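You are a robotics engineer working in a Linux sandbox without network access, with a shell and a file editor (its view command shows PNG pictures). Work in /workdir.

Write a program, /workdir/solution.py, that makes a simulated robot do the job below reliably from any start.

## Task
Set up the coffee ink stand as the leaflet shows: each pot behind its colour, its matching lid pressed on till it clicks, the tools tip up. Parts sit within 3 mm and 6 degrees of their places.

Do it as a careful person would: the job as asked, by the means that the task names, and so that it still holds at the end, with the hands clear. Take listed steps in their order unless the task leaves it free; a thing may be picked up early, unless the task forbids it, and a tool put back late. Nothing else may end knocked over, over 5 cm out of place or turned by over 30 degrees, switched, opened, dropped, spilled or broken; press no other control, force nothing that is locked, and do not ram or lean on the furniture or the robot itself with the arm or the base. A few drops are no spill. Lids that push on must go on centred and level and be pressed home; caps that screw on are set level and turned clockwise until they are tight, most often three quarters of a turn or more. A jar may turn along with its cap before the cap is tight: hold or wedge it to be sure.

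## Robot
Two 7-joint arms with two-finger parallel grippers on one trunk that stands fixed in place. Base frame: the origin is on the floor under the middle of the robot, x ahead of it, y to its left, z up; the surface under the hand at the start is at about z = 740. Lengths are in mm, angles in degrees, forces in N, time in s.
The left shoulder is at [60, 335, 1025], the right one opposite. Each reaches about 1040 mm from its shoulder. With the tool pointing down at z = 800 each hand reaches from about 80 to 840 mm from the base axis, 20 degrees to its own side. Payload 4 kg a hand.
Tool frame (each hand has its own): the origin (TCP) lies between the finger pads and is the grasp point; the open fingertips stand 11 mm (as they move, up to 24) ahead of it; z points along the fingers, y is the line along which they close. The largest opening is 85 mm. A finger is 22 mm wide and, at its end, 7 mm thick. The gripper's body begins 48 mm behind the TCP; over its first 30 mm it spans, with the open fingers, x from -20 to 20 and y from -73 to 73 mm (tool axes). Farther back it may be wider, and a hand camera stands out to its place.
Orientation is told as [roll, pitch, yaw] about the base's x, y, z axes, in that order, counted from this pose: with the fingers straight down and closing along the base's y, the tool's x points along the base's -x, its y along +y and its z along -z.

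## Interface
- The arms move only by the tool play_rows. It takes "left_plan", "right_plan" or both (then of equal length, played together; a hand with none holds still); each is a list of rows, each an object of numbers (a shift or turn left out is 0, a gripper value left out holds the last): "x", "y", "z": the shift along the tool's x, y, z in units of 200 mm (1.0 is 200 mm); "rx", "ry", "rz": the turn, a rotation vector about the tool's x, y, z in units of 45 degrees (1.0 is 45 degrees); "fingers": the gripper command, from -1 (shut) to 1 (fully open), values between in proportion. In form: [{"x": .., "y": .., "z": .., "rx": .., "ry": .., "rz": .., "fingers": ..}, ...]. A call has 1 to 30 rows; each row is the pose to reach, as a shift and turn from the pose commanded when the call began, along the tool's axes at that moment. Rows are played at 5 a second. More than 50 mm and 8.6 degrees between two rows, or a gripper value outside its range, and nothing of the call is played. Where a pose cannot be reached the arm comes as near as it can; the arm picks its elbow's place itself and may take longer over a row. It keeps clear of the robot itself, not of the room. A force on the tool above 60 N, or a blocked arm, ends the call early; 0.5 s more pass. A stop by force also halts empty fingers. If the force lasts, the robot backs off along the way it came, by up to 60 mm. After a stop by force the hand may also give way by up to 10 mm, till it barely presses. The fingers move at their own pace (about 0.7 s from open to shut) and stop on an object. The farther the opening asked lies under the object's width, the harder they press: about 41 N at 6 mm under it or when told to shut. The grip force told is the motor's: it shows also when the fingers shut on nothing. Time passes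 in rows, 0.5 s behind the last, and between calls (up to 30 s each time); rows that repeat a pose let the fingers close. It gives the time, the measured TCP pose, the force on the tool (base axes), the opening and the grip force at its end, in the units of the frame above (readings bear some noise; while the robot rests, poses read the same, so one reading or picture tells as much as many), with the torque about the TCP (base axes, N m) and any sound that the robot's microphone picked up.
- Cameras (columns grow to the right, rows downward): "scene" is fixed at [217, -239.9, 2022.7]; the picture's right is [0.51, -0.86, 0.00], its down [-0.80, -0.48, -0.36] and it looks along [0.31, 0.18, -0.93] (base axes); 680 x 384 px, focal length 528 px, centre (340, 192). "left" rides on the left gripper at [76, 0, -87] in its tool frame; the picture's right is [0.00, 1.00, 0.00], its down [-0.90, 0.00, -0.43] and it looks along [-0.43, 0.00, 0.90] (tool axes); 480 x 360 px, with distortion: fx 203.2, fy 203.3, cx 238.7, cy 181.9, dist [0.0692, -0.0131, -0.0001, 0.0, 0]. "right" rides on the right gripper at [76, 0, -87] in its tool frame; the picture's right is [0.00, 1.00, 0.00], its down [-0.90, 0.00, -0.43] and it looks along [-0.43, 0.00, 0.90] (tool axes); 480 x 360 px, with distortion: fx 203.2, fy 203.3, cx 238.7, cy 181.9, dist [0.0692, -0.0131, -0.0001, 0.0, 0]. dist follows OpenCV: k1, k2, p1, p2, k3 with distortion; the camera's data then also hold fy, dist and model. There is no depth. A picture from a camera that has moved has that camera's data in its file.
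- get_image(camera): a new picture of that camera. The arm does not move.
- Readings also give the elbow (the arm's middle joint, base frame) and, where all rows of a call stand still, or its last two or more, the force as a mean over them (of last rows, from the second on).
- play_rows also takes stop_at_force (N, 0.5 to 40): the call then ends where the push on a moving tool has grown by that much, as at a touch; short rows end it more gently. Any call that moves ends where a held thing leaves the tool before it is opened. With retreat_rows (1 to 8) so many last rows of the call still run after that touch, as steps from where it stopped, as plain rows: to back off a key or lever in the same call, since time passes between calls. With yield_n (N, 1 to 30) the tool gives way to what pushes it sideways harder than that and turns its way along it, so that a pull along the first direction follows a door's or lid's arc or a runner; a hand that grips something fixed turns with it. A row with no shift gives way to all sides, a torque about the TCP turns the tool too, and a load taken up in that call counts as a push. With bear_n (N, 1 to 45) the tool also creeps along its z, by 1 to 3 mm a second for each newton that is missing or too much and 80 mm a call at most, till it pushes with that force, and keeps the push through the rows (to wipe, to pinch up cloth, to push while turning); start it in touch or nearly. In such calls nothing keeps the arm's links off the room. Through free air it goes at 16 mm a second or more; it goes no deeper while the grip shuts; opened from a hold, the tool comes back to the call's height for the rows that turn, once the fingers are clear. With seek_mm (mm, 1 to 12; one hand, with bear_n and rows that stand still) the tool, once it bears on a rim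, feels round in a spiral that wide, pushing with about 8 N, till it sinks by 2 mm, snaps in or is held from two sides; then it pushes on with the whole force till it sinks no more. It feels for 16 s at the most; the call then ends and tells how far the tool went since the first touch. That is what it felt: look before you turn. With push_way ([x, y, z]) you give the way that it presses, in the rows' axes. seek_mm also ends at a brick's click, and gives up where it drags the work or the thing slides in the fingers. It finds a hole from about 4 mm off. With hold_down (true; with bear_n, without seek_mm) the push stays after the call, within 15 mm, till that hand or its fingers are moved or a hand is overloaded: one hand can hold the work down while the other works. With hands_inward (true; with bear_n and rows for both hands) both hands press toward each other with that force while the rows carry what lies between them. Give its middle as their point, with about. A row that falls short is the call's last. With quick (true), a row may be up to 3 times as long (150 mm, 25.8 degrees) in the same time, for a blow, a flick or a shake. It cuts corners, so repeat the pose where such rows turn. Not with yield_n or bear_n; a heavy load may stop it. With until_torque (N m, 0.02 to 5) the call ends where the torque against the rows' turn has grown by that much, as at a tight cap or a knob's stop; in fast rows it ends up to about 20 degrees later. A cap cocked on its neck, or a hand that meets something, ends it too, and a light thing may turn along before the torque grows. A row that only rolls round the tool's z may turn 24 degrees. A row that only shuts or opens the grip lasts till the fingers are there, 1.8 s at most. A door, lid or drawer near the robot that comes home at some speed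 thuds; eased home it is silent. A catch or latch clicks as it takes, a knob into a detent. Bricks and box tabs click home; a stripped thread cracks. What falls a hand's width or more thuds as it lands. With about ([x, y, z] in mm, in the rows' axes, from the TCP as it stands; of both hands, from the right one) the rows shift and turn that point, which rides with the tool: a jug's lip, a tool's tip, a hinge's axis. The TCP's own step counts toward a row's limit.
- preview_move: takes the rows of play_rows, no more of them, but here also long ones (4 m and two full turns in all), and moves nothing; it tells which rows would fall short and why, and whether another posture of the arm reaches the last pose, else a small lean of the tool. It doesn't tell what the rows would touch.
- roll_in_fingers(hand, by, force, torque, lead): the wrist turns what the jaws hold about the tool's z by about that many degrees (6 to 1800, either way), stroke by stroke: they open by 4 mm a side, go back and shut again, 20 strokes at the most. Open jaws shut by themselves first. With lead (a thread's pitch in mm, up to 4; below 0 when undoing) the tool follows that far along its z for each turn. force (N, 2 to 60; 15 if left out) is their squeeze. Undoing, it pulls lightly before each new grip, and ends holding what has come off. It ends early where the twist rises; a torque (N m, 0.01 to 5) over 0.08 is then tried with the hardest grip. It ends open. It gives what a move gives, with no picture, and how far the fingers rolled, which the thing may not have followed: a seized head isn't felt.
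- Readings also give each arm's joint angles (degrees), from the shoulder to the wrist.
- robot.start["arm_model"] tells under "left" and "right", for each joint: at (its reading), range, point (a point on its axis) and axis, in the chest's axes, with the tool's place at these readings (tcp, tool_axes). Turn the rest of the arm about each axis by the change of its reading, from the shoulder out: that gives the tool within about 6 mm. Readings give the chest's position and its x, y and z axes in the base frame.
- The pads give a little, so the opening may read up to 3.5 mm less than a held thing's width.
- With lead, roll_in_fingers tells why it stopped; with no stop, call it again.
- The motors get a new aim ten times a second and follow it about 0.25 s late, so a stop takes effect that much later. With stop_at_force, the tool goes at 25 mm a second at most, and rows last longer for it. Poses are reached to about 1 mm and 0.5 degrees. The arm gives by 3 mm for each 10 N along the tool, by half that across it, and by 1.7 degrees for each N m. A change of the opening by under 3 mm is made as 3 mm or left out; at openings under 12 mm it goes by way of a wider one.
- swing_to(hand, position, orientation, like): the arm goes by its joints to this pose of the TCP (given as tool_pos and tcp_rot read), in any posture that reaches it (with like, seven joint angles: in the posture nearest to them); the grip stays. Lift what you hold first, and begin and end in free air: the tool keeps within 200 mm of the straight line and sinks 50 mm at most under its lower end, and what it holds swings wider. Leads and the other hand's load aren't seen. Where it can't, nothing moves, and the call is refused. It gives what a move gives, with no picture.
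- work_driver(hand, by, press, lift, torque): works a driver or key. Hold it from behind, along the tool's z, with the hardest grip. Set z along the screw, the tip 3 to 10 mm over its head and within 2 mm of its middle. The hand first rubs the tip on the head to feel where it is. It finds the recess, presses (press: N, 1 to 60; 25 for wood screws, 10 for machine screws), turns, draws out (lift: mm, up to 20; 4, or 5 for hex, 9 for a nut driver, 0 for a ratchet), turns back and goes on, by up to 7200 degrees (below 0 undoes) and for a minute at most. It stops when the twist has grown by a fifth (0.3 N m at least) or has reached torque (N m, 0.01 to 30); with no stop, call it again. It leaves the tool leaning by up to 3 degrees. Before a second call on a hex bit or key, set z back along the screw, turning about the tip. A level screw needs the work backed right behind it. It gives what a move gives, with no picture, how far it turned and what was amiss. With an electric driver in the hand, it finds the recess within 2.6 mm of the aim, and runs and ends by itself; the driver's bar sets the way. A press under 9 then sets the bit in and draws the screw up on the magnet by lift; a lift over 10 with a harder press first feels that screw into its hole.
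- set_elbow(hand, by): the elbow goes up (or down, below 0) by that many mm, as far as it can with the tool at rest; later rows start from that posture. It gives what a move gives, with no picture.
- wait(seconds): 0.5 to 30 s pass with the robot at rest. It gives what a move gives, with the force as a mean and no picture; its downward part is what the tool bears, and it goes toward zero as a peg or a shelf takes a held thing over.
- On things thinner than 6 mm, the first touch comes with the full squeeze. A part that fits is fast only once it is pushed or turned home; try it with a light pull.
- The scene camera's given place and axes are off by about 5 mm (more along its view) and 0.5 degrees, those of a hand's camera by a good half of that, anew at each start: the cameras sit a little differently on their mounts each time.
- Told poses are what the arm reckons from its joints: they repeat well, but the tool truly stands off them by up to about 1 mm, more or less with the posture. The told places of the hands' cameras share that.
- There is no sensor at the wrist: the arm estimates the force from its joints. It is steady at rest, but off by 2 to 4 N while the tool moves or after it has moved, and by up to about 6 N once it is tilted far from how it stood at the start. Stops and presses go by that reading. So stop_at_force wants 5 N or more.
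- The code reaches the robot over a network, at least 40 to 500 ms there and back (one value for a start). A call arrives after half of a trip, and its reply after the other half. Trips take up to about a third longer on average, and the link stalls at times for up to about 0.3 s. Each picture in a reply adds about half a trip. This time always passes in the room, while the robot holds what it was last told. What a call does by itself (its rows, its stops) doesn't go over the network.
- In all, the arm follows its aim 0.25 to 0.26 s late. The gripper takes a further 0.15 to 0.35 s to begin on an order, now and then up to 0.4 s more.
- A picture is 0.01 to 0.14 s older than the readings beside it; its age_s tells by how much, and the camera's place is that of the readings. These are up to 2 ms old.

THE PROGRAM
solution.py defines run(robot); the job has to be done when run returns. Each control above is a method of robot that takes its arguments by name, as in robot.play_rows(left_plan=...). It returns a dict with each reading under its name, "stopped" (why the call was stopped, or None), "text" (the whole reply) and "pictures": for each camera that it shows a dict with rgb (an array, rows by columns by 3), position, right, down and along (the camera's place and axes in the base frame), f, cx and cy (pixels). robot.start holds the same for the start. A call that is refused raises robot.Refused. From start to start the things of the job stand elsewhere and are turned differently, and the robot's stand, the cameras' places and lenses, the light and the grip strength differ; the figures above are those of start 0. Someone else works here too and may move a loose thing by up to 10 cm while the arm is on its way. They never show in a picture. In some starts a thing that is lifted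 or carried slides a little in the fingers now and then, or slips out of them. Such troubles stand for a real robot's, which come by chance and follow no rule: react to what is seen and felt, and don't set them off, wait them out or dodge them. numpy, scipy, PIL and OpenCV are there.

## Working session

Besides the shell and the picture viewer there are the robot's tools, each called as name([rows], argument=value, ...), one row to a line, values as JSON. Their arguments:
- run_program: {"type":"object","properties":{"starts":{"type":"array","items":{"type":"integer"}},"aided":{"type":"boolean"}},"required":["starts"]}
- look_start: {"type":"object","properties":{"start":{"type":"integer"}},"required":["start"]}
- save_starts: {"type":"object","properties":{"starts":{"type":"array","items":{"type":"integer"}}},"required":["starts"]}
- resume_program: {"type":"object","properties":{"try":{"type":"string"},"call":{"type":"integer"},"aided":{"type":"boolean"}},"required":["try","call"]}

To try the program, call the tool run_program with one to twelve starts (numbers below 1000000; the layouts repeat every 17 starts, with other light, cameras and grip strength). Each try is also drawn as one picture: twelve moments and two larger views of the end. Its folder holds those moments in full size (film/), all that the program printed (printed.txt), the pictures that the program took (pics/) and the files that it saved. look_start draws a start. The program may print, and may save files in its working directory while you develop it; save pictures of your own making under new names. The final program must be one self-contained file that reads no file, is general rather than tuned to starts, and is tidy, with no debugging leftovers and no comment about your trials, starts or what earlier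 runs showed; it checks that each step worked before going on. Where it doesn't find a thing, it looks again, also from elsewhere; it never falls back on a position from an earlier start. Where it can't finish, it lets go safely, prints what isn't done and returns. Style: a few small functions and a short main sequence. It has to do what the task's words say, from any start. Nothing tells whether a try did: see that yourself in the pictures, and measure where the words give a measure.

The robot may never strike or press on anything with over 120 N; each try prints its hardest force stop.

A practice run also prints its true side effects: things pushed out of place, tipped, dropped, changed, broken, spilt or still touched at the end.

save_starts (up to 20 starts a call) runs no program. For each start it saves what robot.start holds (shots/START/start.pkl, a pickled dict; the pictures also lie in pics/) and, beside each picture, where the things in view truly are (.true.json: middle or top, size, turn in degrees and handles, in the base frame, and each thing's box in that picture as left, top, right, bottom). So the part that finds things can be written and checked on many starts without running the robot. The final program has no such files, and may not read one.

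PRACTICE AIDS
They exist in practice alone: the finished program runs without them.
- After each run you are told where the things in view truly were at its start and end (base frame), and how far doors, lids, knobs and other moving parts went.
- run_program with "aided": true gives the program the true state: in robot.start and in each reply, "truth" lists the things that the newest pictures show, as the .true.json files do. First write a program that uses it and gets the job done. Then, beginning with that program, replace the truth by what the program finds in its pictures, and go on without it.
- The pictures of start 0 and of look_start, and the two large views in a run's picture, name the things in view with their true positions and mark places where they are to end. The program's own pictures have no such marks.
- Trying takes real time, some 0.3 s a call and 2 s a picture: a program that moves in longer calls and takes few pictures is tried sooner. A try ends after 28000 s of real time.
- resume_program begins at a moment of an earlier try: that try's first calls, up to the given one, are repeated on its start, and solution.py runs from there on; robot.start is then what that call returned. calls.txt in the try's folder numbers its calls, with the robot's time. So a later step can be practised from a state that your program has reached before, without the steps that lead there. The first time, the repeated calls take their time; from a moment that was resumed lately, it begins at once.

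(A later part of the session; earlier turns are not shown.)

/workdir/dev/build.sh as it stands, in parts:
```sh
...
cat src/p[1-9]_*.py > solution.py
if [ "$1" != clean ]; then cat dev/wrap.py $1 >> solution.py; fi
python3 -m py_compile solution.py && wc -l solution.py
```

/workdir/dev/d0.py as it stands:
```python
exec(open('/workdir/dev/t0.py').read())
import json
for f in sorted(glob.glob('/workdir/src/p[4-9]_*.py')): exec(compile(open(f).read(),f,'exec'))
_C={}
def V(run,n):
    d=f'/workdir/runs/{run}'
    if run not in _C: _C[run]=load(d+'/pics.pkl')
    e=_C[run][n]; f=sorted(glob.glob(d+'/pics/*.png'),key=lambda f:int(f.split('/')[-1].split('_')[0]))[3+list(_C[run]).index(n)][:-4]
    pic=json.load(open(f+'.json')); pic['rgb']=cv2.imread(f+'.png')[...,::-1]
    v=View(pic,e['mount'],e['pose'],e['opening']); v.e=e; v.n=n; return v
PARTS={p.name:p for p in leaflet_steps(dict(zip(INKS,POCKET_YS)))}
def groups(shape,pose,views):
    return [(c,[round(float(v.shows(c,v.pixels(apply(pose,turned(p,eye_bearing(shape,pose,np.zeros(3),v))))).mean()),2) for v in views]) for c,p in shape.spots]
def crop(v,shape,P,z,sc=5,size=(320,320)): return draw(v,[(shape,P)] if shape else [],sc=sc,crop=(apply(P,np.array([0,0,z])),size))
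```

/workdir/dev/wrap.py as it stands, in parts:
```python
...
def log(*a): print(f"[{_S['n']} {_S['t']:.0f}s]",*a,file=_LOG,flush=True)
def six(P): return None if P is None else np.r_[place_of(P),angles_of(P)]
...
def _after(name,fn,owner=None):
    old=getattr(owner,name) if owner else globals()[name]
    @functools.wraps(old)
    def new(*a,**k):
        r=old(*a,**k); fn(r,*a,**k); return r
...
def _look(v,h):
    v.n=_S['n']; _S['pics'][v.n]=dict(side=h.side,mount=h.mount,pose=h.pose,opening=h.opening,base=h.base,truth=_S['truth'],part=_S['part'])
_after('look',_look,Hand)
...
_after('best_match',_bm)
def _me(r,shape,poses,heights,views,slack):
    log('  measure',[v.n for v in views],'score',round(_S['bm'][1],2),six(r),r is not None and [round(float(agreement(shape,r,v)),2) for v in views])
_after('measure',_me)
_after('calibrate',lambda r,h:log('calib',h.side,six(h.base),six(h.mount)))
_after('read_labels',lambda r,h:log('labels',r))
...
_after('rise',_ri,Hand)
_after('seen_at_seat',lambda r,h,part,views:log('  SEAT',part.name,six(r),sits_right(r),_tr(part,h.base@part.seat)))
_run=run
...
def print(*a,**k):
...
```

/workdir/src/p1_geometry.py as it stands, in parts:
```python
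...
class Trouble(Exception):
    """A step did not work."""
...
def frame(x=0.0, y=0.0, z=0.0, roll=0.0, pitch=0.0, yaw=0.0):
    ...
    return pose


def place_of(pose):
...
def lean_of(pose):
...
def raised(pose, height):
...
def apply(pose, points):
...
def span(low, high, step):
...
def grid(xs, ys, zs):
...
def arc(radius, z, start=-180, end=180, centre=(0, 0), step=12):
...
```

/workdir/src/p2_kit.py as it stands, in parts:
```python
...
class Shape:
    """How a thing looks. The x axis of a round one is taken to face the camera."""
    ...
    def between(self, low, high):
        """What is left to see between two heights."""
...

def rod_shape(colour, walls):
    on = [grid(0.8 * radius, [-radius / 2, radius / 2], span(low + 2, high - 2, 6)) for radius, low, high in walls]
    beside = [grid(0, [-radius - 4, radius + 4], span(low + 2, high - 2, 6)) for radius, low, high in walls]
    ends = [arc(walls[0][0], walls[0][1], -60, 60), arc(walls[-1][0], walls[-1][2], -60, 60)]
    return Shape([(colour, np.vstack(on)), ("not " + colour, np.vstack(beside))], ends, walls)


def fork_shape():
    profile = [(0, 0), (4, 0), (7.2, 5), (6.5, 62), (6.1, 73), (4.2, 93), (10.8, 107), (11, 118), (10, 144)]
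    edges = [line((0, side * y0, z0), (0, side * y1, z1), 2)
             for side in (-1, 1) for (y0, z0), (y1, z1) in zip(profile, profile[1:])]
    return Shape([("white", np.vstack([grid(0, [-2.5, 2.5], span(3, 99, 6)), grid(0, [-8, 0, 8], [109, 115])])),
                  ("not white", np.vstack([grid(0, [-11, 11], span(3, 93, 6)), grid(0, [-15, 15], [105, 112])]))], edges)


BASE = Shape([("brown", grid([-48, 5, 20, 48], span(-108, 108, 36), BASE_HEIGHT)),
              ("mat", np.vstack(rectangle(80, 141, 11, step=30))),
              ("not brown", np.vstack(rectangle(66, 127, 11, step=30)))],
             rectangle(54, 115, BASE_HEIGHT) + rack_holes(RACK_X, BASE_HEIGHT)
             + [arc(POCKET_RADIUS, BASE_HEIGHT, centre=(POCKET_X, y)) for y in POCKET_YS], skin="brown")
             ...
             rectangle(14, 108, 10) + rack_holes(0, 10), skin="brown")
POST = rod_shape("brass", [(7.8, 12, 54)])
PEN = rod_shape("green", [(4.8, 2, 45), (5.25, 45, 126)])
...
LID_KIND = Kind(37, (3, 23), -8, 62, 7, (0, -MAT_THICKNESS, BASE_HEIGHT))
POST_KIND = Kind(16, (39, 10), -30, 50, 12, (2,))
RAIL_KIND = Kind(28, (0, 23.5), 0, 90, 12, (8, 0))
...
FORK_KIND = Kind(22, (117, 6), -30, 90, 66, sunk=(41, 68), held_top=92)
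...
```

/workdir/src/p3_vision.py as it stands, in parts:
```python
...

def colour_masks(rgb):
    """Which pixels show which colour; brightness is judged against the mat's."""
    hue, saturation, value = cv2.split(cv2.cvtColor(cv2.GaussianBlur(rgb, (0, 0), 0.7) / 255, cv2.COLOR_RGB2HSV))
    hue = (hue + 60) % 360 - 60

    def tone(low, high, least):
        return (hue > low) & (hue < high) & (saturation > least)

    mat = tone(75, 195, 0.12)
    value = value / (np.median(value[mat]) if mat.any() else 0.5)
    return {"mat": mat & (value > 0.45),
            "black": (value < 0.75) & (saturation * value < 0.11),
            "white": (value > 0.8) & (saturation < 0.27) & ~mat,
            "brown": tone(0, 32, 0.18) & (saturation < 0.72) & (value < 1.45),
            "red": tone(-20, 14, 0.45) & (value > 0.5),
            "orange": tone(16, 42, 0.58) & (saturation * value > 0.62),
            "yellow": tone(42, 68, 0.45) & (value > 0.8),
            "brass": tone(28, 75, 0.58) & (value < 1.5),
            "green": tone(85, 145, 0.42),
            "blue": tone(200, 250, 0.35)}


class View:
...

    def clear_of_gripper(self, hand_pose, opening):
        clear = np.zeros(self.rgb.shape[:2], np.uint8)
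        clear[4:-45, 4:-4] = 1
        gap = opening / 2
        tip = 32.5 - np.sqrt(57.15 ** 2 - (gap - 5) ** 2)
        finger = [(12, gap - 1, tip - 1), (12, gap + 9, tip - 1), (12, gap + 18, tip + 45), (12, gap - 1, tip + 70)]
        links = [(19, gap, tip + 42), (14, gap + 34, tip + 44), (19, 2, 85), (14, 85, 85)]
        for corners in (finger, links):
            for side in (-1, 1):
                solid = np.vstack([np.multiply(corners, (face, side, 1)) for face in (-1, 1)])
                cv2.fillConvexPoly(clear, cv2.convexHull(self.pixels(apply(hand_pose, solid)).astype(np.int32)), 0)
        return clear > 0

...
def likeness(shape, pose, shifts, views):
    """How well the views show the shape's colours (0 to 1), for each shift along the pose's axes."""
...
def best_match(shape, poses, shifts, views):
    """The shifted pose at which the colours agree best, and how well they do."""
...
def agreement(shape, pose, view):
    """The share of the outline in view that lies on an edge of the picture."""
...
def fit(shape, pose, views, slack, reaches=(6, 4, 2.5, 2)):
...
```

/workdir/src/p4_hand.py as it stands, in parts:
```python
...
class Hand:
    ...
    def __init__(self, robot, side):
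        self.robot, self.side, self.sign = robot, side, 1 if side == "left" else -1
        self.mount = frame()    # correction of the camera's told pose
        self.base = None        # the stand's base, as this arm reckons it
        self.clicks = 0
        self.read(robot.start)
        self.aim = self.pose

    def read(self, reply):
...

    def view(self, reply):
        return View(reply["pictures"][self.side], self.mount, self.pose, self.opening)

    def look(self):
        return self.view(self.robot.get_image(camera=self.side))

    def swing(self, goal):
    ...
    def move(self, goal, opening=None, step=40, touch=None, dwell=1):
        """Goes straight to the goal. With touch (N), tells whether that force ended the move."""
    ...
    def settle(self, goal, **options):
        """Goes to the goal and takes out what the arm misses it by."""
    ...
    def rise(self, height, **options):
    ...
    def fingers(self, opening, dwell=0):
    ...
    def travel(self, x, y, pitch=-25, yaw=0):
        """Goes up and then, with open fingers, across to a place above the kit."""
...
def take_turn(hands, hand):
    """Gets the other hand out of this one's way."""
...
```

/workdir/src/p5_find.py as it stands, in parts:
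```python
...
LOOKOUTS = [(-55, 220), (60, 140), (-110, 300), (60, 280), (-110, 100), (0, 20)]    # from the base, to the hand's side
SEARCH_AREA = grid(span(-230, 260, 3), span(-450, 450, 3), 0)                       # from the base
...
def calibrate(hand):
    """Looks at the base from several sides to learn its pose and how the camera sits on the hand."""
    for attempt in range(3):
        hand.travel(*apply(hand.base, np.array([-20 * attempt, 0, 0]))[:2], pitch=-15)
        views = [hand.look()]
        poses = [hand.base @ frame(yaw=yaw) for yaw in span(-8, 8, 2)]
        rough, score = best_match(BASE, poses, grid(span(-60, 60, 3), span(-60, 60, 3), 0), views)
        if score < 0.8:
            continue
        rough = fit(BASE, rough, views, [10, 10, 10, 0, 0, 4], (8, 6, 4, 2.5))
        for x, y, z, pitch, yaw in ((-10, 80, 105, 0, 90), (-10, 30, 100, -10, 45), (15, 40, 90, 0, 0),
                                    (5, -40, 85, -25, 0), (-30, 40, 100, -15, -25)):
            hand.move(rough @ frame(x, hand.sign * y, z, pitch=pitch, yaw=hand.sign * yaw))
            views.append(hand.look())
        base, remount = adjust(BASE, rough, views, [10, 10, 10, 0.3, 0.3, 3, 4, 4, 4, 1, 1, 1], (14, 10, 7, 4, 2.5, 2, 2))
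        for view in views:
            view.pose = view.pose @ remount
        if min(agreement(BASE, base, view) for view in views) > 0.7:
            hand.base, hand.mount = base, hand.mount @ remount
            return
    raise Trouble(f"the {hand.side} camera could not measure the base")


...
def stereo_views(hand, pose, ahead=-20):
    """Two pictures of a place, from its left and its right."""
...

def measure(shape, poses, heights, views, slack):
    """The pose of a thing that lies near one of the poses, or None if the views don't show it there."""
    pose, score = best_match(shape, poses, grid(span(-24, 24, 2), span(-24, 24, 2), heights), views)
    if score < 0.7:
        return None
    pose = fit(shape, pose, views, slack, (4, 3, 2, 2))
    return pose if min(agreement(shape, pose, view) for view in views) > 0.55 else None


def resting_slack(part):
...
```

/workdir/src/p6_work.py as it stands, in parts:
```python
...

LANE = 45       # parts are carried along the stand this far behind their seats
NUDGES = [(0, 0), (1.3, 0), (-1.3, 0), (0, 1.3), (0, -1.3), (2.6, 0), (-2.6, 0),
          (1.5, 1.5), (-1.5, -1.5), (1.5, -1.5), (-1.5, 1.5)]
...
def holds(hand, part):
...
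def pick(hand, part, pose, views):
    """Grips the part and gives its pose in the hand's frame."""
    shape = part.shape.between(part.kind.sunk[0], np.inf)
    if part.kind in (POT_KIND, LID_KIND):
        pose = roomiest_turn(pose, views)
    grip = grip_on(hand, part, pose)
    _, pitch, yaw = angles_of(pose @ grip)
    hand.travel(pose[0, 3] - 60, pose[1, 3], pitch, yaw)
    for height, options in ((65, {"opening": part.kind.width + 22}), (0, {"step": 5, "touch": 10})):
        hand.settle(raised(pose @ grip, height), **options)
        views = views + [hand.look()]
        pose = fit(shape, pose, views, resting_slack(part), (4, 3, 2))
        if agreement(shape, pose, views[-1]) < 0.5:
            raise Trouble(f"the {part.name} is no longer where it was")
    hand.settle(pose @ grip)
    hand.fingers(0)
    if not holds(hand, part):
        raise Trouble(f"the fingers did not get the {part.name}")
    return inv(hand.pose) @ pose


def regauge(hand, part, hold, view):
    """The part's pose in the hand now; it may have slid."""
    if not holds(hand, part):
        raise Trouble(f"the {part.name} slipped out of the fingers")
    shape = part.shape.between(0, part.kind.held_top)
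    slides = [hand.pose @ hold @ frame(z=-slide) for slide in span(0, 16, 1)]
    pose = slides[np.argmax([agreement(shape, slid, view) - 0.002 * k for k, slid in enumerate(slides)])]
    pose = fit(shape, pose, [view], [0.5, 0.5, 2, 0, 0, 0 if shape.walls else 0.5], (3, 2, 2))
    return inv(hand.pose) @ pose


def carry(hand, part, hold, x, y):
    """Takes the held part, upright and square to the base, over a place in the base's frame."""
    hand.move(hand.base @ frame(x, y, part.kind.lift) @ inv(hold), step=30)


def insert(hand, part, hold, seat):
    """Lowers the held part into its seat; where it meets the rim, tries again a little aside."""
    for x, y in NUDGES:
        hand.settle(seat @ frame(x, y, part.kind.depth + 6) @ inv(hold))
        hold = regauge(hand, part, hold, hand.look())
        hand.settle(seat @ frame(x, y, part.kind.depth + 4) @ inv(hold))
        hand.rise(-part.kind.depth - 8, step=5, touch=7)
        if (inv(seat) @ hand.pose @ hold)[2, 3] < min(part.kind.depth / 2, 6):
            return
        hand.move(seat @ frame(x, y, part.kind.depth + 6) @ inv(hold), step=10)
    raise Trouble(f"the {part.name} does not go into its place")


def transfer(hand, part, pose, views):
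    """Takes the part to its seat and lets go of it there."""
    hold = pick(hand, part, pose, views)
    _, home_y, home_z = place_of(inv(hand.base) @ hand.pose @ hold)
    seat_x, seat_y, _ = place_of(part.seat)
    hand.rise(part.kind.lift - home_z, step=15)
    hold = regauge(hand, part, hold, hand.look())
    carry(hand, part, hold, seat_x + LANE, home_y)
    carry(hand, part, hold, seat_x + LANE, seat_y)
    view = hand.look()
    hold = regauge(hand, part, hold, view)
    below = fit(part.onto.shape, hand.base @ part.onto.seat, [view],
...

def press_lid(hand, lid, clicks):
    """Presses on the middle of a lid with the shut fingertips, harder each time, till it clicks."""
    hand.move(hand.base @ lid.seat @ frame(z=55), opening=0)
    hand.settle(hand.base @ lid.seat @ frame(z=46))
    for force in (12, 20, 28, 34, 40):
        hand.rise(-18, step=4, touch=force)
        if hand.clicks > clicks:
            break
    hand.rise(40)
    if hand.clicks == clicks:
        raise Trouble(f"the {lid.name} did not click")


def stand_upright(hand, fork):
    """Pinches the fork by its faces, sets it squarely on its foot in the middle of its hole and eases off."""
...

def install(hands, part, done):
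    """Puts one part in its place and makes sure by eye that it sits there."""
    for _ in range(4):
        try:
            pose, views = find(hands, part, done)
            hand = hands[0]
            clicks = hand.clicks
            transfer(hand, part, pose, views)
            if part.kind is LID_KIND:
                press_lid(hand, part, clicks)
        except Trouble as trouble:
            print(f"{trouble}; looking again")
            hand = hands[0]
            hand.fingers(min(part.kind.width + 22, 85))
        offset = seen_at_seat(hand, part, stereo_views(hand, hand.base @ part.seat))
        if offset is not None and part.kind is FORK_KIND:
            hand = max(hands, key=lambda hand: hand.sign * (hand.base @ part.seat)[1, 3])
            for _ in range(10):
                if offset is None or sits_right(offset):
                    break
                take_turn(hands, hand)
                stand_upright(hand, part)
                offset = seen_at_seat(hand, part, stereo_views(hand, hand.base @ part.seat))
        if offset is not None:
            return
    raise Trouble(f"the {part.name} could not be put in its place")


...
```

```bash
cd /workdir/src && cat > ../dev/ed.py <<'EOF'
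def sub(f,*pairs):
    f='/workdir/'+(f if '/' in f else 'src/'+f); s=open(f).read()
    for a,b in zip(pairs[::2],pairs[1::2]):
        assert s.count(a)==1,(f,s.count(a),a)
        s=s.replace(a,b)
    open(f,'w').write(s)
def cut(f,start,end,new):
    f='/workdir/'+(f if '/' in f else 'src/'+f); s=open(f).read()
    i=s.index(start); j=s.index(end,i+1) if end else len(s)
    open(f,'w').write(s[:i]+new+s[j:])
EOF
cd ../dev && python3 - <<'EOF'
from ed import *
cut('p3_vision.py','def colour_masks','    def clear_of_gripper','''MAT_COLOUR = np.array([97, 127, 109])


def colour_masks(rgb, balance):
    """Which pixels show which colour; brightness is judged against the mat's."""
    smooth = cv2.GaussianBlur(rgb, (0, 0), 0.7)
    glaring = smooth > 248
    balanced = np.where(glaring, smooth, np.minimum(smooth * balance, 255)).astype(np.float32)
    hue, saturation, value = cv2.split(cv2.cvtColor(balanced / 255, cv2.COLOR_RGB2HSV))
    hue = (hue + 60) % 360 - 60

    def tone(low, high, least):
        return (hue > low) & (hue < high) & (saturation > least)

    mat = tone(75, 195, 0.1)
    value = value / (np.median(value[mat]) if mat.any() else 0.5)
    amber = np.where(glaring[..., 0], 47, 38)   # overexposed orange turns yellowish
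    return {"mat": mat & (value > 0.45),
            "black": (value < 0.75) & (saturation * value < np.where(value < 0.4, 0.17, 0.11)),
            "white": (value > 0.8) & (saturation < 0.3) & ~(mat & (saturation > 0.14)),
            "brown": tone(0, 32, 0.18) & (saturation < 0.72) & (value < 1.5),
            "red": tone(-20, 14, 0.45) & (value > 0.5),
            "orange": tone(16, amber, 0.58) & (saturation * value > 0.62),
            "yellow": tone(amber, 68, 0.5) & (value > 0.8),
            "brass": tone(25, 75, 0.6) & (value < 1.5),
            "green": tone(85, 145, 0.42),
            "blue": tone(200, 250, 0.35)}


class View:
    """A picture of a hand camera, with the camera's pose and the pixels that the gripper leaves clear."""

    def __init__(self, picture, hand):
        told = np.eye(4)
        told[:3] = np.column_stack([picture[key] for key in ("right", "down", "along", "position")])
        self.pose = told @ hand.mount
        self.focal = np.array([picture["f"], picture.get("fy", picture["f"])])
        self.centre = np.array([picture["cx"], picture["cy"]])
        self.bend = picture.get("dist", (0, 0))[:2]
        self.rgb = np.asarray(picture["rgb"], np.float32)
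        self.masks = {"clear": self.clear_of_gripper(hand.pose, hand.opening)}
        for colour, mask in colour_masks(self.rgb, hand.balance).items():
            self.masks[colour] = mask & self.masks["clear"]
            self.masks["not " + colour] = ~mask & self.masks["clear"]

''')
sub('p4_hand.py','''        self.base = None        # the stand's base, as this arm reckons it
''','''        self.balance = np.ones(3)   # gains that take the camera's colour cast out
        self.base = None            # the stand's base, as this arm reckons it
''','self.mount = frame()    #','self.mount = frame()        #','''    def view(self, reply):
        return View(reply["pictures"][self.side], self.mount, self.pose, self.opening)

    def look(self):
        return self.view(self.robot.get_image(camera=self.side))
''','''    def look(self):
        return View(self.robot.get_image(camera=self.side)["pictures"][self.side], self)
''')
sub('p5_find.py','''            hand.base, hand.mount = base, hand.mount @ remount
''','''            gains = MAT_COLOUR / np.median(views[0].rgb[views[0].masks["mat"]], axis=0)
            hand.base, hand.mount, hand.balance = base, hand.mount @ remount, gains / gains.mean()
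''')
cut('p2_kit.py','def rod_shape','def fork_shape','''def rod_shape(colour, walls):
    on = [grid(0.8 * radius, [-radius / 2, radius / 2], span(low + 2, high - 2, 6)) for radius, low, high in walls]
    beside = [grid(0, [-radius - 4, radius + 4], span(low + 2, high - 2, 6)) for radius, low, high in walls]
    ends = [arc(walls[0][0], walls[0][1], -72, 72, step=8), arc(walls[-1][0], walls[-1][2], -72, 72, step=8)]
    return Shape([(colour, np.vstack(on)), ("not " + colour, np.vstack(beside))], ends, walls)


def post_shape():
    body = rod_shape("brass", [(7.8, 12, 54)])
    return Shape(body.spots, body.edges + [arc(3.4, 65.7, 110, 250, step=16)], body.walls + [(3.7, 1, 7), (3.7, 58, 65)])


''')
sub('p2_kit.py','POST = rod_shape("brass", [(7.8, 12, 54)])','POST = post_shape()','12, (2,))','12, (2,), (12, 12))')
cut('p5_find.py','def measure',None,'''def confirmed(shape, pose, views, least=0.6):
    return min(agreement(shape, pose, view) for view in views) > least


def fit_resting(hand, part, pose, views):
    """Measures a part that stands ready, and sets it on the surface that it is seen to stand on."""
    shape, turn = part.shape.between(part.kind.sunk[0], np.inf), 3 if part.kind is RAIL_KIND else 0
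    pose = fit(shape, pose, views, [4, 4, 4, 0, 0, turn], (5, 3, 2))
    gap = min(np.subtract(part.kind.rests, (inv(hand.base) @ pose)[2, 3]), key=abs)
    return fit(shape, pose @ frame(z=gap), views, [4, 4, 0, 0, 0, turn], (5, 3, 2)) if abs(gap) < 4.5 else pose


def spot(hand, part, lookout, done):
    """Where the part seems to be from one lookout, or None."""
    x, y = lookout
    hand.travel(*apply(hand.base, np.array([x, hand.sign * y, 0]))[:2], pitch=-30)
    area = SEARCH_AREA[SEARCH_AREA[:, 1] * hand.sign > -20]
    for twin in done:
        if twin.shape is part.shape:
            area = area[norm(area[:, :2] - place_of(twin.seat)[:2], axis=1) > 35]
    yaws = span(-40, 40, 5) if part.kind is RAIL_KIND else [0]
    poses = [hand.base @ frame(z=part.kind.rests[0], yaw=yaw) for yaw in yaws]
    pose, score = best_match(part.shape.between(part.kind.sunk[0], np.inf), poses, area, [hand.look()])
    return pose if score > 0.7 else None


def find(hands, part, done):
    """Looks for a loose part from one lookout after another. The hand that found it ends first in hands."""
    shape = part.shape.between(part.kind.sunk[0], np.inf)
    nearby = grid(span(-30, 30, 2), span(-30, 30, 2), np.subtract(part.kind.rests, part.kind.rests[0]))
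    for hand, lookout in [(hand, lookout) for some in (LOOKOUTS[:2], LOOKOUTS[2:]) for hand in hands for lookout in some]:
        take_turn(hands, hand)
        guess = spot(hand, part, lookout, done)
        if guess is None:
            continue
        views = stereo_views(hand, guess)
        pose, score = best_match(shape, [guess], nearby, views)
        pose = fit_resting(hand, part, pose, views)
        if score > 0.75 and confirmed(shape, pose, views, 0.7):
            hands.sort(key=lambda other: other is not hand)
            return pose, views
    raise Trouble(f"the {part.name} was not found")


def seat_offset(hand, part):
    """The part's pose in the frame of its seat, or None if it is not seen there."""
    shape = part.shape.between(part.kind.sunk[1], np.inf)
    for ahead in (-20, -60):
        views = stereo_views(hand, hand.base @ part.seat, ahead)
        seat = fit(BASE, hand.base, views, [2, 2, 1, 0, 0, 0.5], (4, 3, 2)) @ part.seat
        if part.kind is FORK_KIND:
            guess, _ = best_match(shape, [seat @ frame(pitch=lean) for lean in span(-10, 10, 1)], grid(span(-8, 8, 1), 0, 0), views)
            pose = fit(shape, guess, views, [4, 1, 1, 0.5, 3, 2], (4, 3, 2))
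        else:
            pose = fit(shape, seat, views, [1, 1, 2, 0.5, 0.5, 0 if shape.walls else 1], (4, 3, 2))
        if confirmed(shape, pose, views, 0.7):
            return inv(seat) @ pose
    return None


def sits_right(offset):
    return offset is not None and norm(place_of(offset)) < 2.8 and lean_of(offset) < 2


''')
sub('p6_work.py','LANE = 45 ','LANE = 40 ','pose = fit(shape, pose, views, resting_slack(part), (4, 3, 2))\n        if agreement(shape, pose, views[-1]) < 0.5:','pose = fit_resting(hand, part, pose, views)\n        if not confirmed(shape, pose, views[-1:]):')
cut('p6_work.py','def regauge','def press_lid','''def regauge(hand, part, hold, view):
    """The part's pose in the hand now; it may have slid."""
    if not holds(hand, part):
        raise Trouble(f"the {part.name} slipped out of the fingers")
    shape, pose = part.shape.between(0, part.kind.held_top), hand.pose @ hold
    slides = grid(0, 0, span(-16, 4, 1))
    scores = [agreement(shape, pose @ frame(*slide), view) - 0.003 * norm(slide) for slide in slides]
    pose = pose @ frame(*slides[np.argmax(scores + 0.3 * likeness(shape, pose, slides, [view]))])
    return inv(hand.pose) @ fit(shape, pose, [view], [0.3, 0.5, 2, 0, 0, 0 if shape.walls else 0.5], (3, 2, 2))


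def carry(hand, part, hold, goal):
    """Lifts the held part and takes it along the lane till it is abreast of the goal."""
    lane = part.seat[0, 3] + LANE
    _, y, z = place_of(inv(hand.base) @ hand.pose @ hold)
    hand.rise(part.kind.lift - z, step=15)
    for along in (y, (inv(hand.base) @ goal)[1, 3]):
        now = regauge(hand, part, hold, hand.look())
        hand.move(hand.base @ frame(lane, along, part.kind.lift) @ inv(now), step=25)


def sight_seat(hand, part):
    """The part's seat, measured afresh on the thing that is to take it."""
    shape = part.onto.shape.between(14 if part.kind is LID_KIND else 0, np.inf)
    slack = [1.5, 1.5, 0, 0, 0, 0] if shape.walls else [1.5, 1.5, 0.5, 0, 0, 0.5]
    return fit(shape, hand.base @ part.onto.seat, [hand.look()], slack, (5, 3, 2, 2)) @ inv(part.onto.seat) @ part.seat


def insert(hand, part, hold, seat):
    """Lowers the held part into a seat; where it meets the rim, tries again a little aside."""
    now, depth = regauge(hand, part, hold, hand.look()), part.kind.depth
    hand.move(raised(seat, part.kind.lift - (inv(hand.base) @ seat)[2, 3]) @ inv(now), step=25)
    for x, y in NUDGES:
        now = regauge(hand, part, hold, hand.look())
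        hand.settle(seat @ frame(x, y, depth + 6) @ inv(now), step=15)
        hand.rise(-(inv(seat) @ hand.pose @ hold)[2, 3] - 4, step=5, touch=7)
        if min((inv(seat) @ hand.pose @ held)[2, 3] for held in (hold, now)) < min(depth / 2, 6):
            return
        hand.move(seat @ frame(x, y, depth + 12) @ inv(now), step=10)
    raise Trouble(f"the {part.name} does not go into its place")


def transfer(hand, part, pose, views):
    """Takes the part to its seat and lets go of it there; failing that, puts it back."""
    hold = pick(hand, part, pose, views)
    home = hand.pose @ hold
    try:
        carry(hand, part, hold, hand.base @ part.seat)
        insert(hand, part, hold, sight_seat(hand, part))
    except Trouble:
        if holds(hand, part):
            carry(hand, part, hold, home)
            insert(hand, part, hold, home)
        raise
    finally:
        hand.fingers(part.kind.width + 11)
        hand.rise(30, step=15)


''')
cut('p6_work.py','def install','def run','''def straighten(hands, fork):
    """The flat fork can lean in its round hole; stands it up till it stays upright."""
    hands.sort(key=lambda hand: -hand.sign * (hand.base @ fork.seat)[1, 3])
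    take_turn(hands, hands[0])
    for _ in range(12):
        stand_upright(hands[0], fork)
        offset = seat_offset(hands[0], fork)
        if offset is None or sits_right(offset):
            break
    return offset


def install(hands, part, done):
    """Puts one part in its place and makes sure by eye that it sits there."""
    for _ in range(5):
        pose, views = find(hands, part, done)
        hand, clicks = hands[0], hands[0].clicks
        try:
            transfer(hand, part, pose, views)
            if part.kind is LID_KIND:
                press_lid(hand, part, clicks)
        except Trouble as trouble:
            print(f"{trouble}; looking again")
            if part.kind is LID_KIND:
                continue
        offset = seat_offset(hand, part)
        if part.kind is FORK_KIND and offset is not None and not sits_right(offset):
            offset = straighten(hands, part)
        if sits_right(offset):
            return
    raise Trouble(f"the {part.name} could not be put in its place")


''')
sub('dev/wrap.py',"mount=h.mount,","mount=h.mount,balance=h.balance,","six(h.base),six(h.mount))","six(h.base),six(h.mount),h.balance*100)",
"_after('seen_at_seat',lambda r,h,part,views:","_after('seat_offset',lambda r,h,part:")
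cut('dev/wrap.py','def _me(',"_after('calibrate'","""def _me(r,shape,pose,views,least=0):
    log('  confirm',r,[v.n for v in views],'score',round(_S['bm'][1],2),place_of(pose),[round(float(agreement(shape,pose,v)),2) for v in views])
_after('confirmed',_me)
""")
sub('dev/d0.py',"View(pic,e['mount'],e['pose'],e['opening'])","View(pic,types.SimpleNamespace(**e))","import json","import json,types")
EOF
./build.sh
cat > summ.py <<'EOF'
import sys,re,glob
for d in sorted(glob.glob(f'/workdir/runs/{sys.argv[1]}*'),key=lambda d:int(d.split('start')[-1])):
    L=open(d+'/log.txt').read().split('\n'); part=''; out=[]; downs={}; ok=set()
    for l in L:
        if '== ' in l: part=l.split('== ')[1]
        if '  down 7' in l: downs[part]=downs.get(part,0)+1
        if 'SEAT' in l and ' True' in l: ok.add(part)
        if 'SEAT fork' in l and 'None' not in l: downs['forklooks']=downs.get('forklooks',0)+1; continue
        if any(k in l for k in ('PRINT','SLIP','REFUSED','Error','Trouble:','confirm False')) or ('SEAT' in l and ' True' not in l) or ('msg' in l and "['heard: snap']" not in l): out.append(f'   {part}: '+re.sub(r'\s+',' ',l)[:165])
    print(d.split('/')[-1],'seated',len(ok),L[-2][:20],{k:v for k,v in downs.items() if v>1})
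    n=int(sys.argv[2]) if len(sys.argv)>2 else 6
    for o in out[:n]: print(o)
    if len(out)>n: print('   ...',len(out))
EOF
```

```text
851 solution.py
```

run_program(starts=[14,8,1,3], aided=true)

```text
start 14: the program ran to its end; ended at 730 s after 633 calls; force stops 0; side effects: none; picture: runs/013_start14/film.png
truly, at the start (base frame, mm): pale coffee ink pot middle [615.0, 320.0, 768.0], turned -90.0 degrees; light coffee ink pot middle [535.0, 240.0, 768.0], turned -90.0 degrees; strong coffee ink pot middle [535.0, 320.0, 768.0], turned -90.0 degrees; dark coffee ink pot middle [615.0, 240.0, 768.0], turned -90.0 degrees; rail post middle [695.0, 230.0, 784.0], turned -90.0 degrees; rail post middle [695.0, 170.0, 784.0], turned -90.0 degrees; tool rail middle [760.0, 200.0, 762.0], turned -90.0 degrees; inking fork middle [695.0, -140.0, 825.0], turned -90.0 degrees; wash brush middle [695.0, -70.0, 828.0], turned -90.0 degrees; dip pen middle [695.0, -10.0, 826.0], turned -90.0 degrees; pot lid middle [535.0, -220.0, 755.0], turned -90.0 degrees; pot lid middle [602.0, -205.0, 755.0], turned -58.0 degrees; pot lid middle [615.0, -140.0, 755.0], turned -90.0 degrees; pot lid middle [534.0, -159.0, 755.0], turned 135.0 degrees; ink stand base middle [565.0, 50.0, 760.0], turned -90.0 degrees; ink stand project board middle [635.0, 50.0, 764.0], turned -90.0 degrees
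truly, at the end (base frame, mm): pale coffee ink pot middle [542.0, 134.0, 776.0], turned -89.0 degrees; light coffee ink pot middle [542.0, 79.0, 776.0], turned -89.0 degrees; strong coffee ink pot middle [542.0, 24.0, 776.0], turned -90.0 degrees; dark coffee ink pot middle [542.0, -32.0, 776.0], turned -90.0 degrees; rail post middle [600.0, 142.0, 792.0], turned -91.0 degrees; rail post middle [600.0, -42.0, 792.0], turned -91.0 degrees; tool rail middle [600.0, 51.0, 818.0], turned -90.0 degrees; inking fork middle [695.0, -140.0, 825.0], turned -90.0 degrees; wash brush middle [600.0, 51.0, 836.0], turned -90.0 degrees; dip pen middle [600.0, 3.0, 834.0], turned -90.0 degrees; pot lid middle [542.0, 134.0, 794.0], turned -90.0 degrees; pot lid middle [542.0, 79.0, 794.0], turned -57.0 degrees; pot lid middle [542.0, 24.0, 794.0], turned -90.0 degrees; pot lid middle [542.0, -32.0, 794.0], turned 135.0 degrees; ink stand base middle [566.0, 50.0, 760.0], turned -90.0 degrees; ink stand project board middle [635.0, 50.0, 764.0], turned -90.0 degrees
 ~~~~~~~^^^^^^^^^^^^^^^^^^^
  File "solution.py", line 813, in new
    fn(*a,**k); return old(*a,**k)
                       ~~~^^^^^^^^
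  File "solution.py", line 741, in install
    pose, views = find(hands, part, done)
                  ~~~~^^^^^^^^^^^^^^^^^^^
  File "solution.py", line 563, in find
    raise Trouble(f"the {part.name} was not found")
<run_path>.Trouble: the brush was not found

start 8: the program ran to its end; ended at 696 s after 613 calls; force stops 0; side effects: none; picture: runs/013_start8/film.png
truly, at the start (base frame, mm): pale coffee ink pot middle [615.0, 220.0, 768.0], turned -90.0 degrees; light coffee ink pot middle [535.0, 140.0, 768.0], turned -90.0 degrees; strong coffee ink pot middle [535.0, 220.0, 768.0], turned -90.0 degrees; dark coffee ink pot middle [615.0, 140.0, 768.0], turned -90.0 degrees; rail post middle [695.0, 130.0, 784.0], turned -90.0 degrees; rail post middle [695.0, 70.0, 784.0], turned -90.0 degrees; tool rail middle [760.0, 100.0, 762.0], turned -90.0 degrees; inking fork middle [695.0, -240.0, 825.0], turned -90.0 degrees; wash brush middle [695.0, -170.0, 828.0], turned -90.0 degrees; dip pen middle [695.0, -110.0, 826.0], turned -90.0 degrees; pot lid middle [535.0, -320.0, 755.0], turned -90.0 degrees; pot lid middle [599.0, -313.0, 755.0], turned -100.0 degrees; pot lid middle [615.0, -240.0, 755.0], turned -90.0 degrees; pot lid middle [552.0, -222.0, 755.0], turned -90.0 degrees; ink stand base middle [565.0, -50.0, 760.0], turned -90.0 degrees; ink stand project board middle [635.0, -50.0, 764.0], turned -90.0 degrees
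truly, at the end (base frame, mm): pale coffee ink pot middle [542.0, 33.0, 776.0], turned -90.0 degrees; light coffee ink pot middle [542.0, -23.0, 776.0], turned -90.0 degrees; strong coffee ink pot middle [542.0, -78.0, 776.0], turned -90.0 degrees; dark coffee ink pot middle [542.0, -132.0, 776.0], turned -90.0 degrees; rail post middle [600.0, -142.0, 792.0], turned -90.0 degrees; rail post middle [600.0, 42.0, 792.0], turned -90.0 degrees; tool rail middle [600.0, -50.0, 818.0], turned -90.0 degrees; inking fork middle [695.0, -240.0, 825.0], turned -90.0 degrees; wash brush middle [695.0, -170.0, 828.0], turned -90.0 degrees; dip pen middle [600.0, -97.0, 834.0], turned -90.0 degrees; pot lid middle [542.0, 33.0, 794.0], turned -90.0 degrees; pot lid middle [542.0, -23.0, 794.0], turned -100.0 degrees; pot lid middle [542.0, -78.0, 795.0], turned -81.0 degrees; pot lid middle [542.0, -132.0, 794.0], turned -90.0 degrees; ink stand base middle [566.0, -50.0, 760.0], turned -90.0 degrees; ink stand project board middle [635.0, -50.0, 764.0], turned -90.0 degrees
the left arm fell short: stopped in row 4 (left hand): the held thing left the tool; the commanded pose is now the measured one; looking again
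the right arm fell short: stopped in row 5 (right hand): the held thing left the tool; the commanded pose is now the measured one; looking again
   ~~~~~~~^^^^^^^^^^^^^^^^^^^
  File "solution.py", line 813, in new
    fn(*a,**k); return old(*a,**k)
                       ~~~^^^^^^^^
  File "solution.py", line 741, in install
    pose, views = find(hands, part, done)
                  ~~~~^^^^^^^^^^^^^^^^^^^
  File "solution.py", line 563, in find
    raise Trouble(f"the {part.name} was not found")
<run_path>.Trouble: the pen was not found

start 1: the program ran to its end; ended at 554 s after 507 calls; force stops 0; side effects: none; picture: runs/013_start1/film.png
truly, at the start (base frame, mm): pale coffee ink pot middle [615.0, 270.0, 768.0], turned -90.0 degrees; light coffee ink pot middle [549.0, 190.0, 768.0], turned 165.0 degrees; strong coffee ink pot middle [535.0, 270.0, 768.0], turned -90.0 degrees; dark coffee ink pot middle [630.0, 209.0, 768.0], turned -56.0 degrees; rail post middle [695.0, 180.0, 784.0], turned -90.0 degrees; rail post middle [695.0, 120.0, 784.0], turned -90.0 degrees; tool rail middle [760.0, 150.0, 762.0], turned -90.0 degrees; inking fork middle [695.0, -190.0, 825.0], turned -90.0 degrees; wash brush middle [695.0, -120.0, 828.0], turned -90.0 degrees; dip pen middle [695.0, -60.0, 826.0], turned -90.0 degrees; pot lid middle [535.0, -270.0, 755.0], turned -90.0 degrees; pot lid middle [615.0, -270.0, 755.0], turned -90.0 degrees; pot lid middle [615.0, -190.0, 755.0], turned -90.0 degrees; pot lid middle [535.0, -190.0, 755.0], turned -90.0 degrees; ink stand base middle [565.0, 0.0, 760.0], turned -90.0 degrees; ink stand project board middle [635.0, 0.0, 764.0], turned -90.0 degrees
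truly, at the end (base frame, mm): strong coffee ink pot middle [542.0, -28.0, 776.0], turned -88.0 degrees; dark coffee ink pot middle [542.0, -83.0, 776.0], turned -56.0 degrees; rail post middle [599.0, -92.0, 792.0], turned -90.0 degrees; tool rail middle [598.0, 0.0, 824.0], turned -90.0 degrees; inking fork middle [695.0, -190.0, 825.0], turned -90.0 degrees; wash brush middle [695.0, -120.0, 828.0], turned -90.0 degrees; dip pen middle [695.0, -60.0, 826.0], turned -90.0 degrees; pot lid middle [542.0, 83.0, 794.0], turned -90.0 degrees; pot lid middle [542.0, 27.0, 794.0], turned -90.0 degrees; pot lid middle [542.0, -28.0, 795.0], turned -90.0 degrees; pot lid middle [542.0, -83.0, 795.0], turned -90.0 degrees; ink stand leaflet middle [922.0, 3.0, 873.0], turned -91.0 degrees; ink stand project board middle [635.0, 0.0, 764.0], turned -90.0 degrees; yellow t-shirt middle [669.0, -533.0, 774.0], its own corners (two of the hem, then the upper outer ends) [[738.0, -533.0, 742.0], [681.0, -533.0, 741.0], [641.0, -439.0, 741.0], [728.0, -615.0, 745.0]], the middle of its top edge [578.0, -527.0, 741.0], 21% lying open; ink stand base middle [566.0, 0.0, 760.0], turned -90.0 degrees
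^^^^^^^^^^^^^^^^^^^^^^^^^^^^^^^^^^^^^^^^^
  File "solution.py", line 442, in travel
    self.move(frame(x, y, level, pitch=pitch, yaw=yaw), opening=85)
    ~~~~~~~~~^^^^^^^^^^^^^^^^^^^^^^^^^^^^^^^^^^^^^^^^^^^^^^^^^^^^^^
  File "solution.py", line 417, in move
    raise Trouble(f"the {self.side} arm fell short: {stopped or 'out of reach'}")
<run_path>.Trouble: the left arm fell short: out of reach

start 3: the program ran to its end; ended at 565 s after 429 calls; force stops 0; side effects: none; picture: runs/013_start3/film.png
truly, at the start (base frame, mm): pale coffee ink pot middle [615.0, 120.0, 768.0], turned -90.0 degrees; light coffee ink pot middle [516.0, 54.0, 768.0], turned 113.0 degrees; strong coffee ink pot middle [535.0, 120.0, 768.0], turned -90.0 degrees; dark coffee ink pot middle [610.0, 54.0, 768.0], turned -118.0 degrees; rail post middle [695.0, 30.0, 784.0], turned -90.0 degrees; rail post middle [695.0, -30.0, 784.0], turned -90.0 degrees; tool rail middle [760.0, 0.0, 762.0], turned -90.0 degrees; inking fork middle [695.0, -340.0, 825.0], turned -90.0 degrees; wash brush middle [695.0, -270.0, 828.0], turned -90.0 degrees; dip pen middle [695.0, -210.0, 826.0], turned -90.0 degrees; pot lid middle [535.0, -420.0, 755.0], turned -90.0 degrees; pot lid middle [615.0, -420.0, 755.0], turned -90.0 degrees; pot lid middle [615.0, -340.0, 755.0], turned -90.0 degrees; pot lid middle [535.0, -340.0, 755.0], turned -90.0 degrees; ink stand base middle [565.0, -150.0, 760.0], turned -90.0 degrees; ink stand project board middle [635.0, -150.0, 764.0], turned -90.0 degrees
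truly, at the end (base frame, mm): pale coffee ink pot middle [542.0, -67.0, 776.0], turned -90.0 degrees; light coffee ink pot middle [542.0, -122.0, 776.0], turned 114.0 degrees; strong coffee ink pot middle [542.0, -178.0, 776.0], turned -92.0 degrees; dark coffee ink pot middle [542.0, -233.0, 776.0], turned -118.0 degrees; rail post middle [600.0, -243.0, 792.0], turned -90.0 degrees; rail post middle [695.0, -30.0, 784.0], turned -90.0 degrees; tool rail middle [760.0, 0.0, 762.0], turned -90.0 degrees; inking fork middle [695.0, -340.0, 825.0], turned -90.0 degrees; wash brush middle [695.0, -270.0, 828.0], turned -90.0 degrees; dip pen middle [695.0, -210.0, 826.0], turned -90.0 degrees; pot lid middle [542.0, -67.0, 794.0], turned -90.0 degrees; pot lid middle [542.0, -122.0, 794.0], turned -90.0 degrees; pot lid middle [542.0, -178.0, 794.0], turned -90.0 degrees; pot lid middle [542.0, -233.0, 794.0], turned -90.0 degrees; ink stand base middle [565.0, -150.0, 760.0], turned -90.0 degrees; ink stand project board middle [635.0, -150.0, 764.0], turned -90.0 degrees
^^^^^^^^^^^^^^^^^^^^^^^^^^^^^^^^^^^^^^^^^
  File "solution.py", line 442, in travel
    self.move(frame(x, y, level, pitch=pitch, yaw=yaw), opening=85)
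    ~~~~~~~~~^^^^^^^^^^^^^^^^^^^^^^^^^^^^^^^^^^^^^^^^^^^^^^^^^^^^^^
  File "solution.py", line 417, in move
    raise Trouble(f"the {self.side} arm fell short: {stopped or 'out of reach'}")
<run_path>.Trouble: the left arm fell short: out of reach
```

```bash
cd /workdir; python3 dev/summ.py 013 10
```

```text
013_start1 seated 10 [507 554s] end {'red pot': 3}
   rail: [489 530s] SLIP rail 11.8s after grip, at [597.9 5.7 842. ] change [-0.7 -0.3 0.4 3. 0. ] now [598.0, 0.0, 825.0] 3 -90.0 touch
   rail: [496 539s] SEAT rail [-0.9 -0.2 5.9 -2.9 -1.3 0.2] False true-this [-0.4 0.2 -1.2] tilt 4
   rail: [502 547s] confirm False [500, 502] score 0.77 [587.2 18. 757.2] [0.34, 0.35]
   rail: [507 554s] msg left [855.1, 99.0, 962.3] ['left hand out of reach, approached as far as the arm can: row 3 (row 3: joint 4 at its end (1 is at the shoulder); short b
   rail: <run_path>.Trouble: the left arm fell short: out of reach
013_start3 seated 8 [429 565s] end {'red pot': 3, 'yellow pot': 3}
   right post: [429 565s] msg left [578.7, -257.4, 965.0] ['left hand out of reach, approached as far as the arm can: row 2 (row 2: joint 4 at its end (1 is at the shoulder); short
   right post: <run_path>.Trouble: the left arm fell short: out of reach
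013_start8 seated 11 [613 696s] end {}
   black pot: [49 61s] msg left [609.1, 139.2, 843.7] ['stopped in row 4 (left hand): the held thing left the tool; the commanded pose is now the measured one']
   black pot: [51 64s] PRINT the left arm fell short: stopped in row 4 (left hand): the held thing left the tool; the commanded pose is now the measured one; looking again
   black pot: [56 69s] confirm False [54, 56] score 0.97 [ 539.4 -132.3 755.4] [0.34, 0.35]
   black pot: [60 72s] confirm False [58, 60] score 0.97 [ 539.6 -132.7 755.1] [0.37, 0.43]
   black pot: [60 72s] SEAT black pot None False true-this [ -5.6 272.7 -8.4] tilt 0
   red lid: [265 296s] msg right [611.8, -241.4, 831.0] ['stopped in row 5 (right hand): the held thing left the tool; the commanded pose is now the measured one']
   red lid: [267 298s] PRINT the right arm fell short: stopped in row 5 (right hand): the held thing left the tool; the commanded pose is now the measured one; looking again
   pen: [562 637s] SEAT pen [ 0.3 0.3 2.8 -0.3 0.5 0. ] False true-this [-0.2 2.3 0.1] tilt 0
   pen: [574 649s] confirm False [572, 574] score 0.79 [601.6 -98.5 744. ] [0.58, 0.6]
   pen: [604 684s] confirm False [602, 604] score 0.79 [601.5 -98.4 742.1] [0.59, 0.6]
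   ... 11
013_start14 seated 12 [633 730s] end {'rail': 2}
   rail: [470 544s] SLIP rail 12.1s after grip, at [599. 53.7 842.3] change [-0.2 -0. -0.5 3. 0. ] now [599.0, 50.0, 824.0] 3 -91.0 touch
   rail: [477 551s] SLIP rail 19.3s after grip, at [600.8 53.6 836. ] change [ 0.1 -0.2 0.3 -3. 0. ] now [601.0, 50.0, 818.0] 0 -90.0 touch
   brush: [566 655s] SEAT brush [ 0.7 0.6 2.7 -0.1 0.2 -0. ] False true-this [1.9 0.1 1.1] tilt 0
   brush: [591 683s] confirm False [589, 591] score 0.76 [599.7 50.4 748.8] [0.61, 0.61]
   brush: [598 692s] confirm False [596, 598] score 0.76 [599.7 52.5 743.3] [0.59, 0.6]
   brush: [619 716s] confirm False [617, 619] score 0.77 [599.6 50.2 743.9] [0.63, 0.63]
   brush: <run_path>.Trouble: the brush was not found
```

```bash
cd /workdir; cat > dev/sec.sh <<'EOF'
#!/bin/bash
# sec.sh run part [exclude-regex]
awk -v p="== $2" '/== /{f=(index($0,p)>0)} f' /workdir/runs/$1/log.txt | grep -v "${3:-match\|confirm}" | tr -s ' ' | cut -c1-150
EOF
chmod +x dev/sec.sh; dev/sec.sh 013_start1 rail | head -11; dev/sec.sh 013_start14 rail; dev/sec.sh 013_start1 "red pot";  dev/sec.sh 013_start3 "yellow pot"; grep -h "SEAT.*post" runs/013*/log.txt | tr -s ' '; grep -h calib runs/013_start{1,3}/log.txt
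```

```text
[457 493s] == rail
[475 517s] picked left [760. 150.3 757.7 0.1 -0.1 0. ] w 27.9 f 39.9 true-this [-1. -0.3 -0.7] tilt 0
[477 519s] hold [-0.2 -0.3 -9.5 -0. 0. -0.1] 0.53
[479 520s] hold [ 0.1 -0.2 -11.5 0. 0. -0.1] 0.47
[481 523s] seat shift [ 1. 0.2 0.6 0. 0. -0.1]
[482 523s] hold [-0.6 0.2 0.1 -0. 0. -0. ] 0.98
[484 524s] hold [ 0.2 -0.2 -10.5 0. 0. -0.1] 0.55
[489 530s] SLIP rail 11.8s after grip, at [597.9 5.7 842. ] change [-0.7 -0.3 0.4 3. 0. ] now [598.0, 0.0, 825.0] 3 -90.0 touch
[489 530s] down 7 True [-0.4 0.1 6.3] F [1.6, -0.2, 0.5]
[496 539s] SEAT rail [-0.9 -0.2 5.9 -2.9 -1.3 0.2] False true-this [-0.4 0.2 -1.2] tilt 4
[507 554s] msg left [855.1, 99.0, 962.3] ['left hand out of reach, approached as far as the arm can: row 3 (row 3: joint 4 at its end (1 is at the sho
[440 507s] == rail
[456 530s] picked left [760.2 199.5 756.9 0. -0. -0.2] w 28.1 f 28.8 true-this [-0.2 0.5 0.1] tilt 0
[458 532s] hold [-0.1 0.4 -0.1 -0. 0. -0.1] 0.99
[460 534s] hold [-0.1 -0.3 -0.5 -0. 0. -0.2] 0.98
[462 536s] seat shift [ 0.8 0.7 0.1 0. 0. -0.1]
[463 536s] hold [-0.2 0.6 0.2 -0. 0. -0.2] 0.97
[465 538s] hold [ 0.3 -0. 0.2 -0. 0. -0.2] 0.87
[470 544s] SLIP rail 12.1s after grip, at [599. 53.7 842.3] change [-0.2 -0. -0.5 3. 0. ] now [599.0, 50.0, 824.0] 3 -91.0 touch
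[470 544s] down 7 True [-0.3 -0.5 6.5] F [-0.5, 0.6, 2.3]
[472 545s] hold [ 0.1 -0.8 2.1 -0. 0. -0.4] 0.75
[477 551s] SLIP rail 19.3s after grip, at [600.8 53.6 836. ] change [ 0.1 -0.2 0.3 -3. 0. ] now [601.0, 50.0, 818.0] 0 -90.0 touch
[477 551s] down 7 True [ 1.5 -0.5 0.2] F [-1.1, 0.2, 2.0]
[484 560s] SEAT rail [ 1.1 -0.4 0.4 0.1 0.2 0.1] True true-this [1.3 0.9 0.2] tilt 0
[65 76s] == red pot
[86 99s] picked left [533.9 270. 749.7 0.1 -0.1 0. ] w 36.0 f 39.6 true-this [ 1.1 1. -0.7] tilt 0
[88 101s] hold [-0.3 0.7 0.1 0. 0. -0. ] 0.84
[90 102s] hold [-0.2 0.8 0. 0. 0. -0. ] 0.88
[92 106s] seat shift [ 0.3 -0.1 0.1 0. 0. 0.1]
[93 106s] hold [-0.2 0.4 0.3 0. 0. -0. ] 0.9
[95 107s] hold [-0.2 0.7 0.1 0. 0. -0. ] 0.92
[97 110s] down 7 True [ 0. -1.2 12.2] F [0.7, 0.0, 0.4]
[99 111s] hold [-0.2 0.8 0.1 0. 0. -0. ] 0.94
[101 113s] down 7 True [ 2.1 -1.6 14.3] F [0.3, 0.1, 0.1]
[103 114s] hold [-0.3 0.5 0.3 -0. 0. -0. ] 0.94
[105 118s] down 7 True [-0.3 -1.2 0.7] F [1.5, 0.3, 0.3]
[112 124s] SEAT red pot [-0.1 -0.5 -0.1 0.1 0.3 0. ] True true-this [ 0.5 -0.4 -0. ] tilt 0
[155 208s] == yellow pot
[173 233s] picked left [614. 120.3 749.9 0.2 -0.1 0.1] w 36.0 f 37.7 true-this [ 1. 0.7 -0.9] tilt 0
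[175 235s] hold [ 0.1 0.2 -0. -0. 0. -0. ] 0.88
[177 236s] hold [-0.1 0.8 0. 0. 0. -0. ] 0.87
[179 240s] seat shift [ 0.2 -0.1 -0.3 -0. 0. -0. ]
[180 240s] hold [-0.1 0.7 -0.6 -0. 0. -0. ] 0.94
[182 242s] hold [-0. 0.3 0.4 -0. 0. -0. ] 0.89
[186 248s] down 7 True [ 0.2 -1.1 12.6] F [0.5, 0.5, -0.5]
[188 249s] hold [ 0. 0.1 -0.1 -0. 0. -0. ] 0.91
[191 254s] down 7 True [ 1.8 -0.4 14.9] F [0.0, -1.4, -0.5]
[193 255s] hold [-0.2 0.5 -0.4 0. 0. -0. ] 0.86
[198 262s] down 7 True [-0.8 -0.7 0.8] F [-2.4, -0.9, 0.4]
[205 271s] SEAT yellow pot [-0.9 -0.1 0.8 0.2 0.3 -0. ] True true-this [ 0.3 -0.7 -0.3] tilt 0
[419 453s] SEAT right post [-0.1 -0.5 0.1 -0.1 0. 0. ] True true-this [0.5 0.1 0. ] tilt 0
[457 493s] SEAT left post [ 0. -0.1 -0.3 -0. 0.1 -0. ] True true-this [ 0.6 0.1 -0.4] tilt 0
[399 462s] SEAT right post [ 0.8 0.1 -0.6 -0. 0.1 0. ] True true-this [1.6 0.9 0.3] tilt 0
[440 507s] SEAT left post [ 0.4 -0.3 -0.1 0.1 -0.1 -0. ] True true-this [1.1 0.9 0.2] tilt 0
[441 493s] SEAT right post [ 0.9 -0.1 -0.3 -0.1 -0.1 0. ] True true-this [ 1.4 0.3 -0.5] tilt 0
[481 537s] SEAT left post [ 0.2 -0.4 -0.4 -0.3 -0.1 0. ] True true-this [ 1. 0.3 -1. ] tilt 0
[17 21s] calib right [565.3  -0.9 748.5   0.   -0.    0.1] [-0.2  0.5  7.1 -0.1 -0.   0. ] [ 97.7 100.9 101.5]
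[31 40s] calib left [564.5  -0.1 749.1   0.1  -0.1   0. ] [-3.1  1.7 -1.3  0.1  0.3  0.1] [ 99.   99.3 101.6]
[17 26s] calib right [ 566.8 -149.9  749.    -0.    -0.2   -0.4] [-0.   0.3 -2.3 -0.4 -0.1  0.2] [ 99.5  98.6 101.9]
[31 47s] calib left [ 564.8 -149.7  749.1    0.2   -0.1    0.1] [ 1.3  0.4 -2.2 -0.2  0.  -0. ] [ 96.5  99.3 104.2]
```

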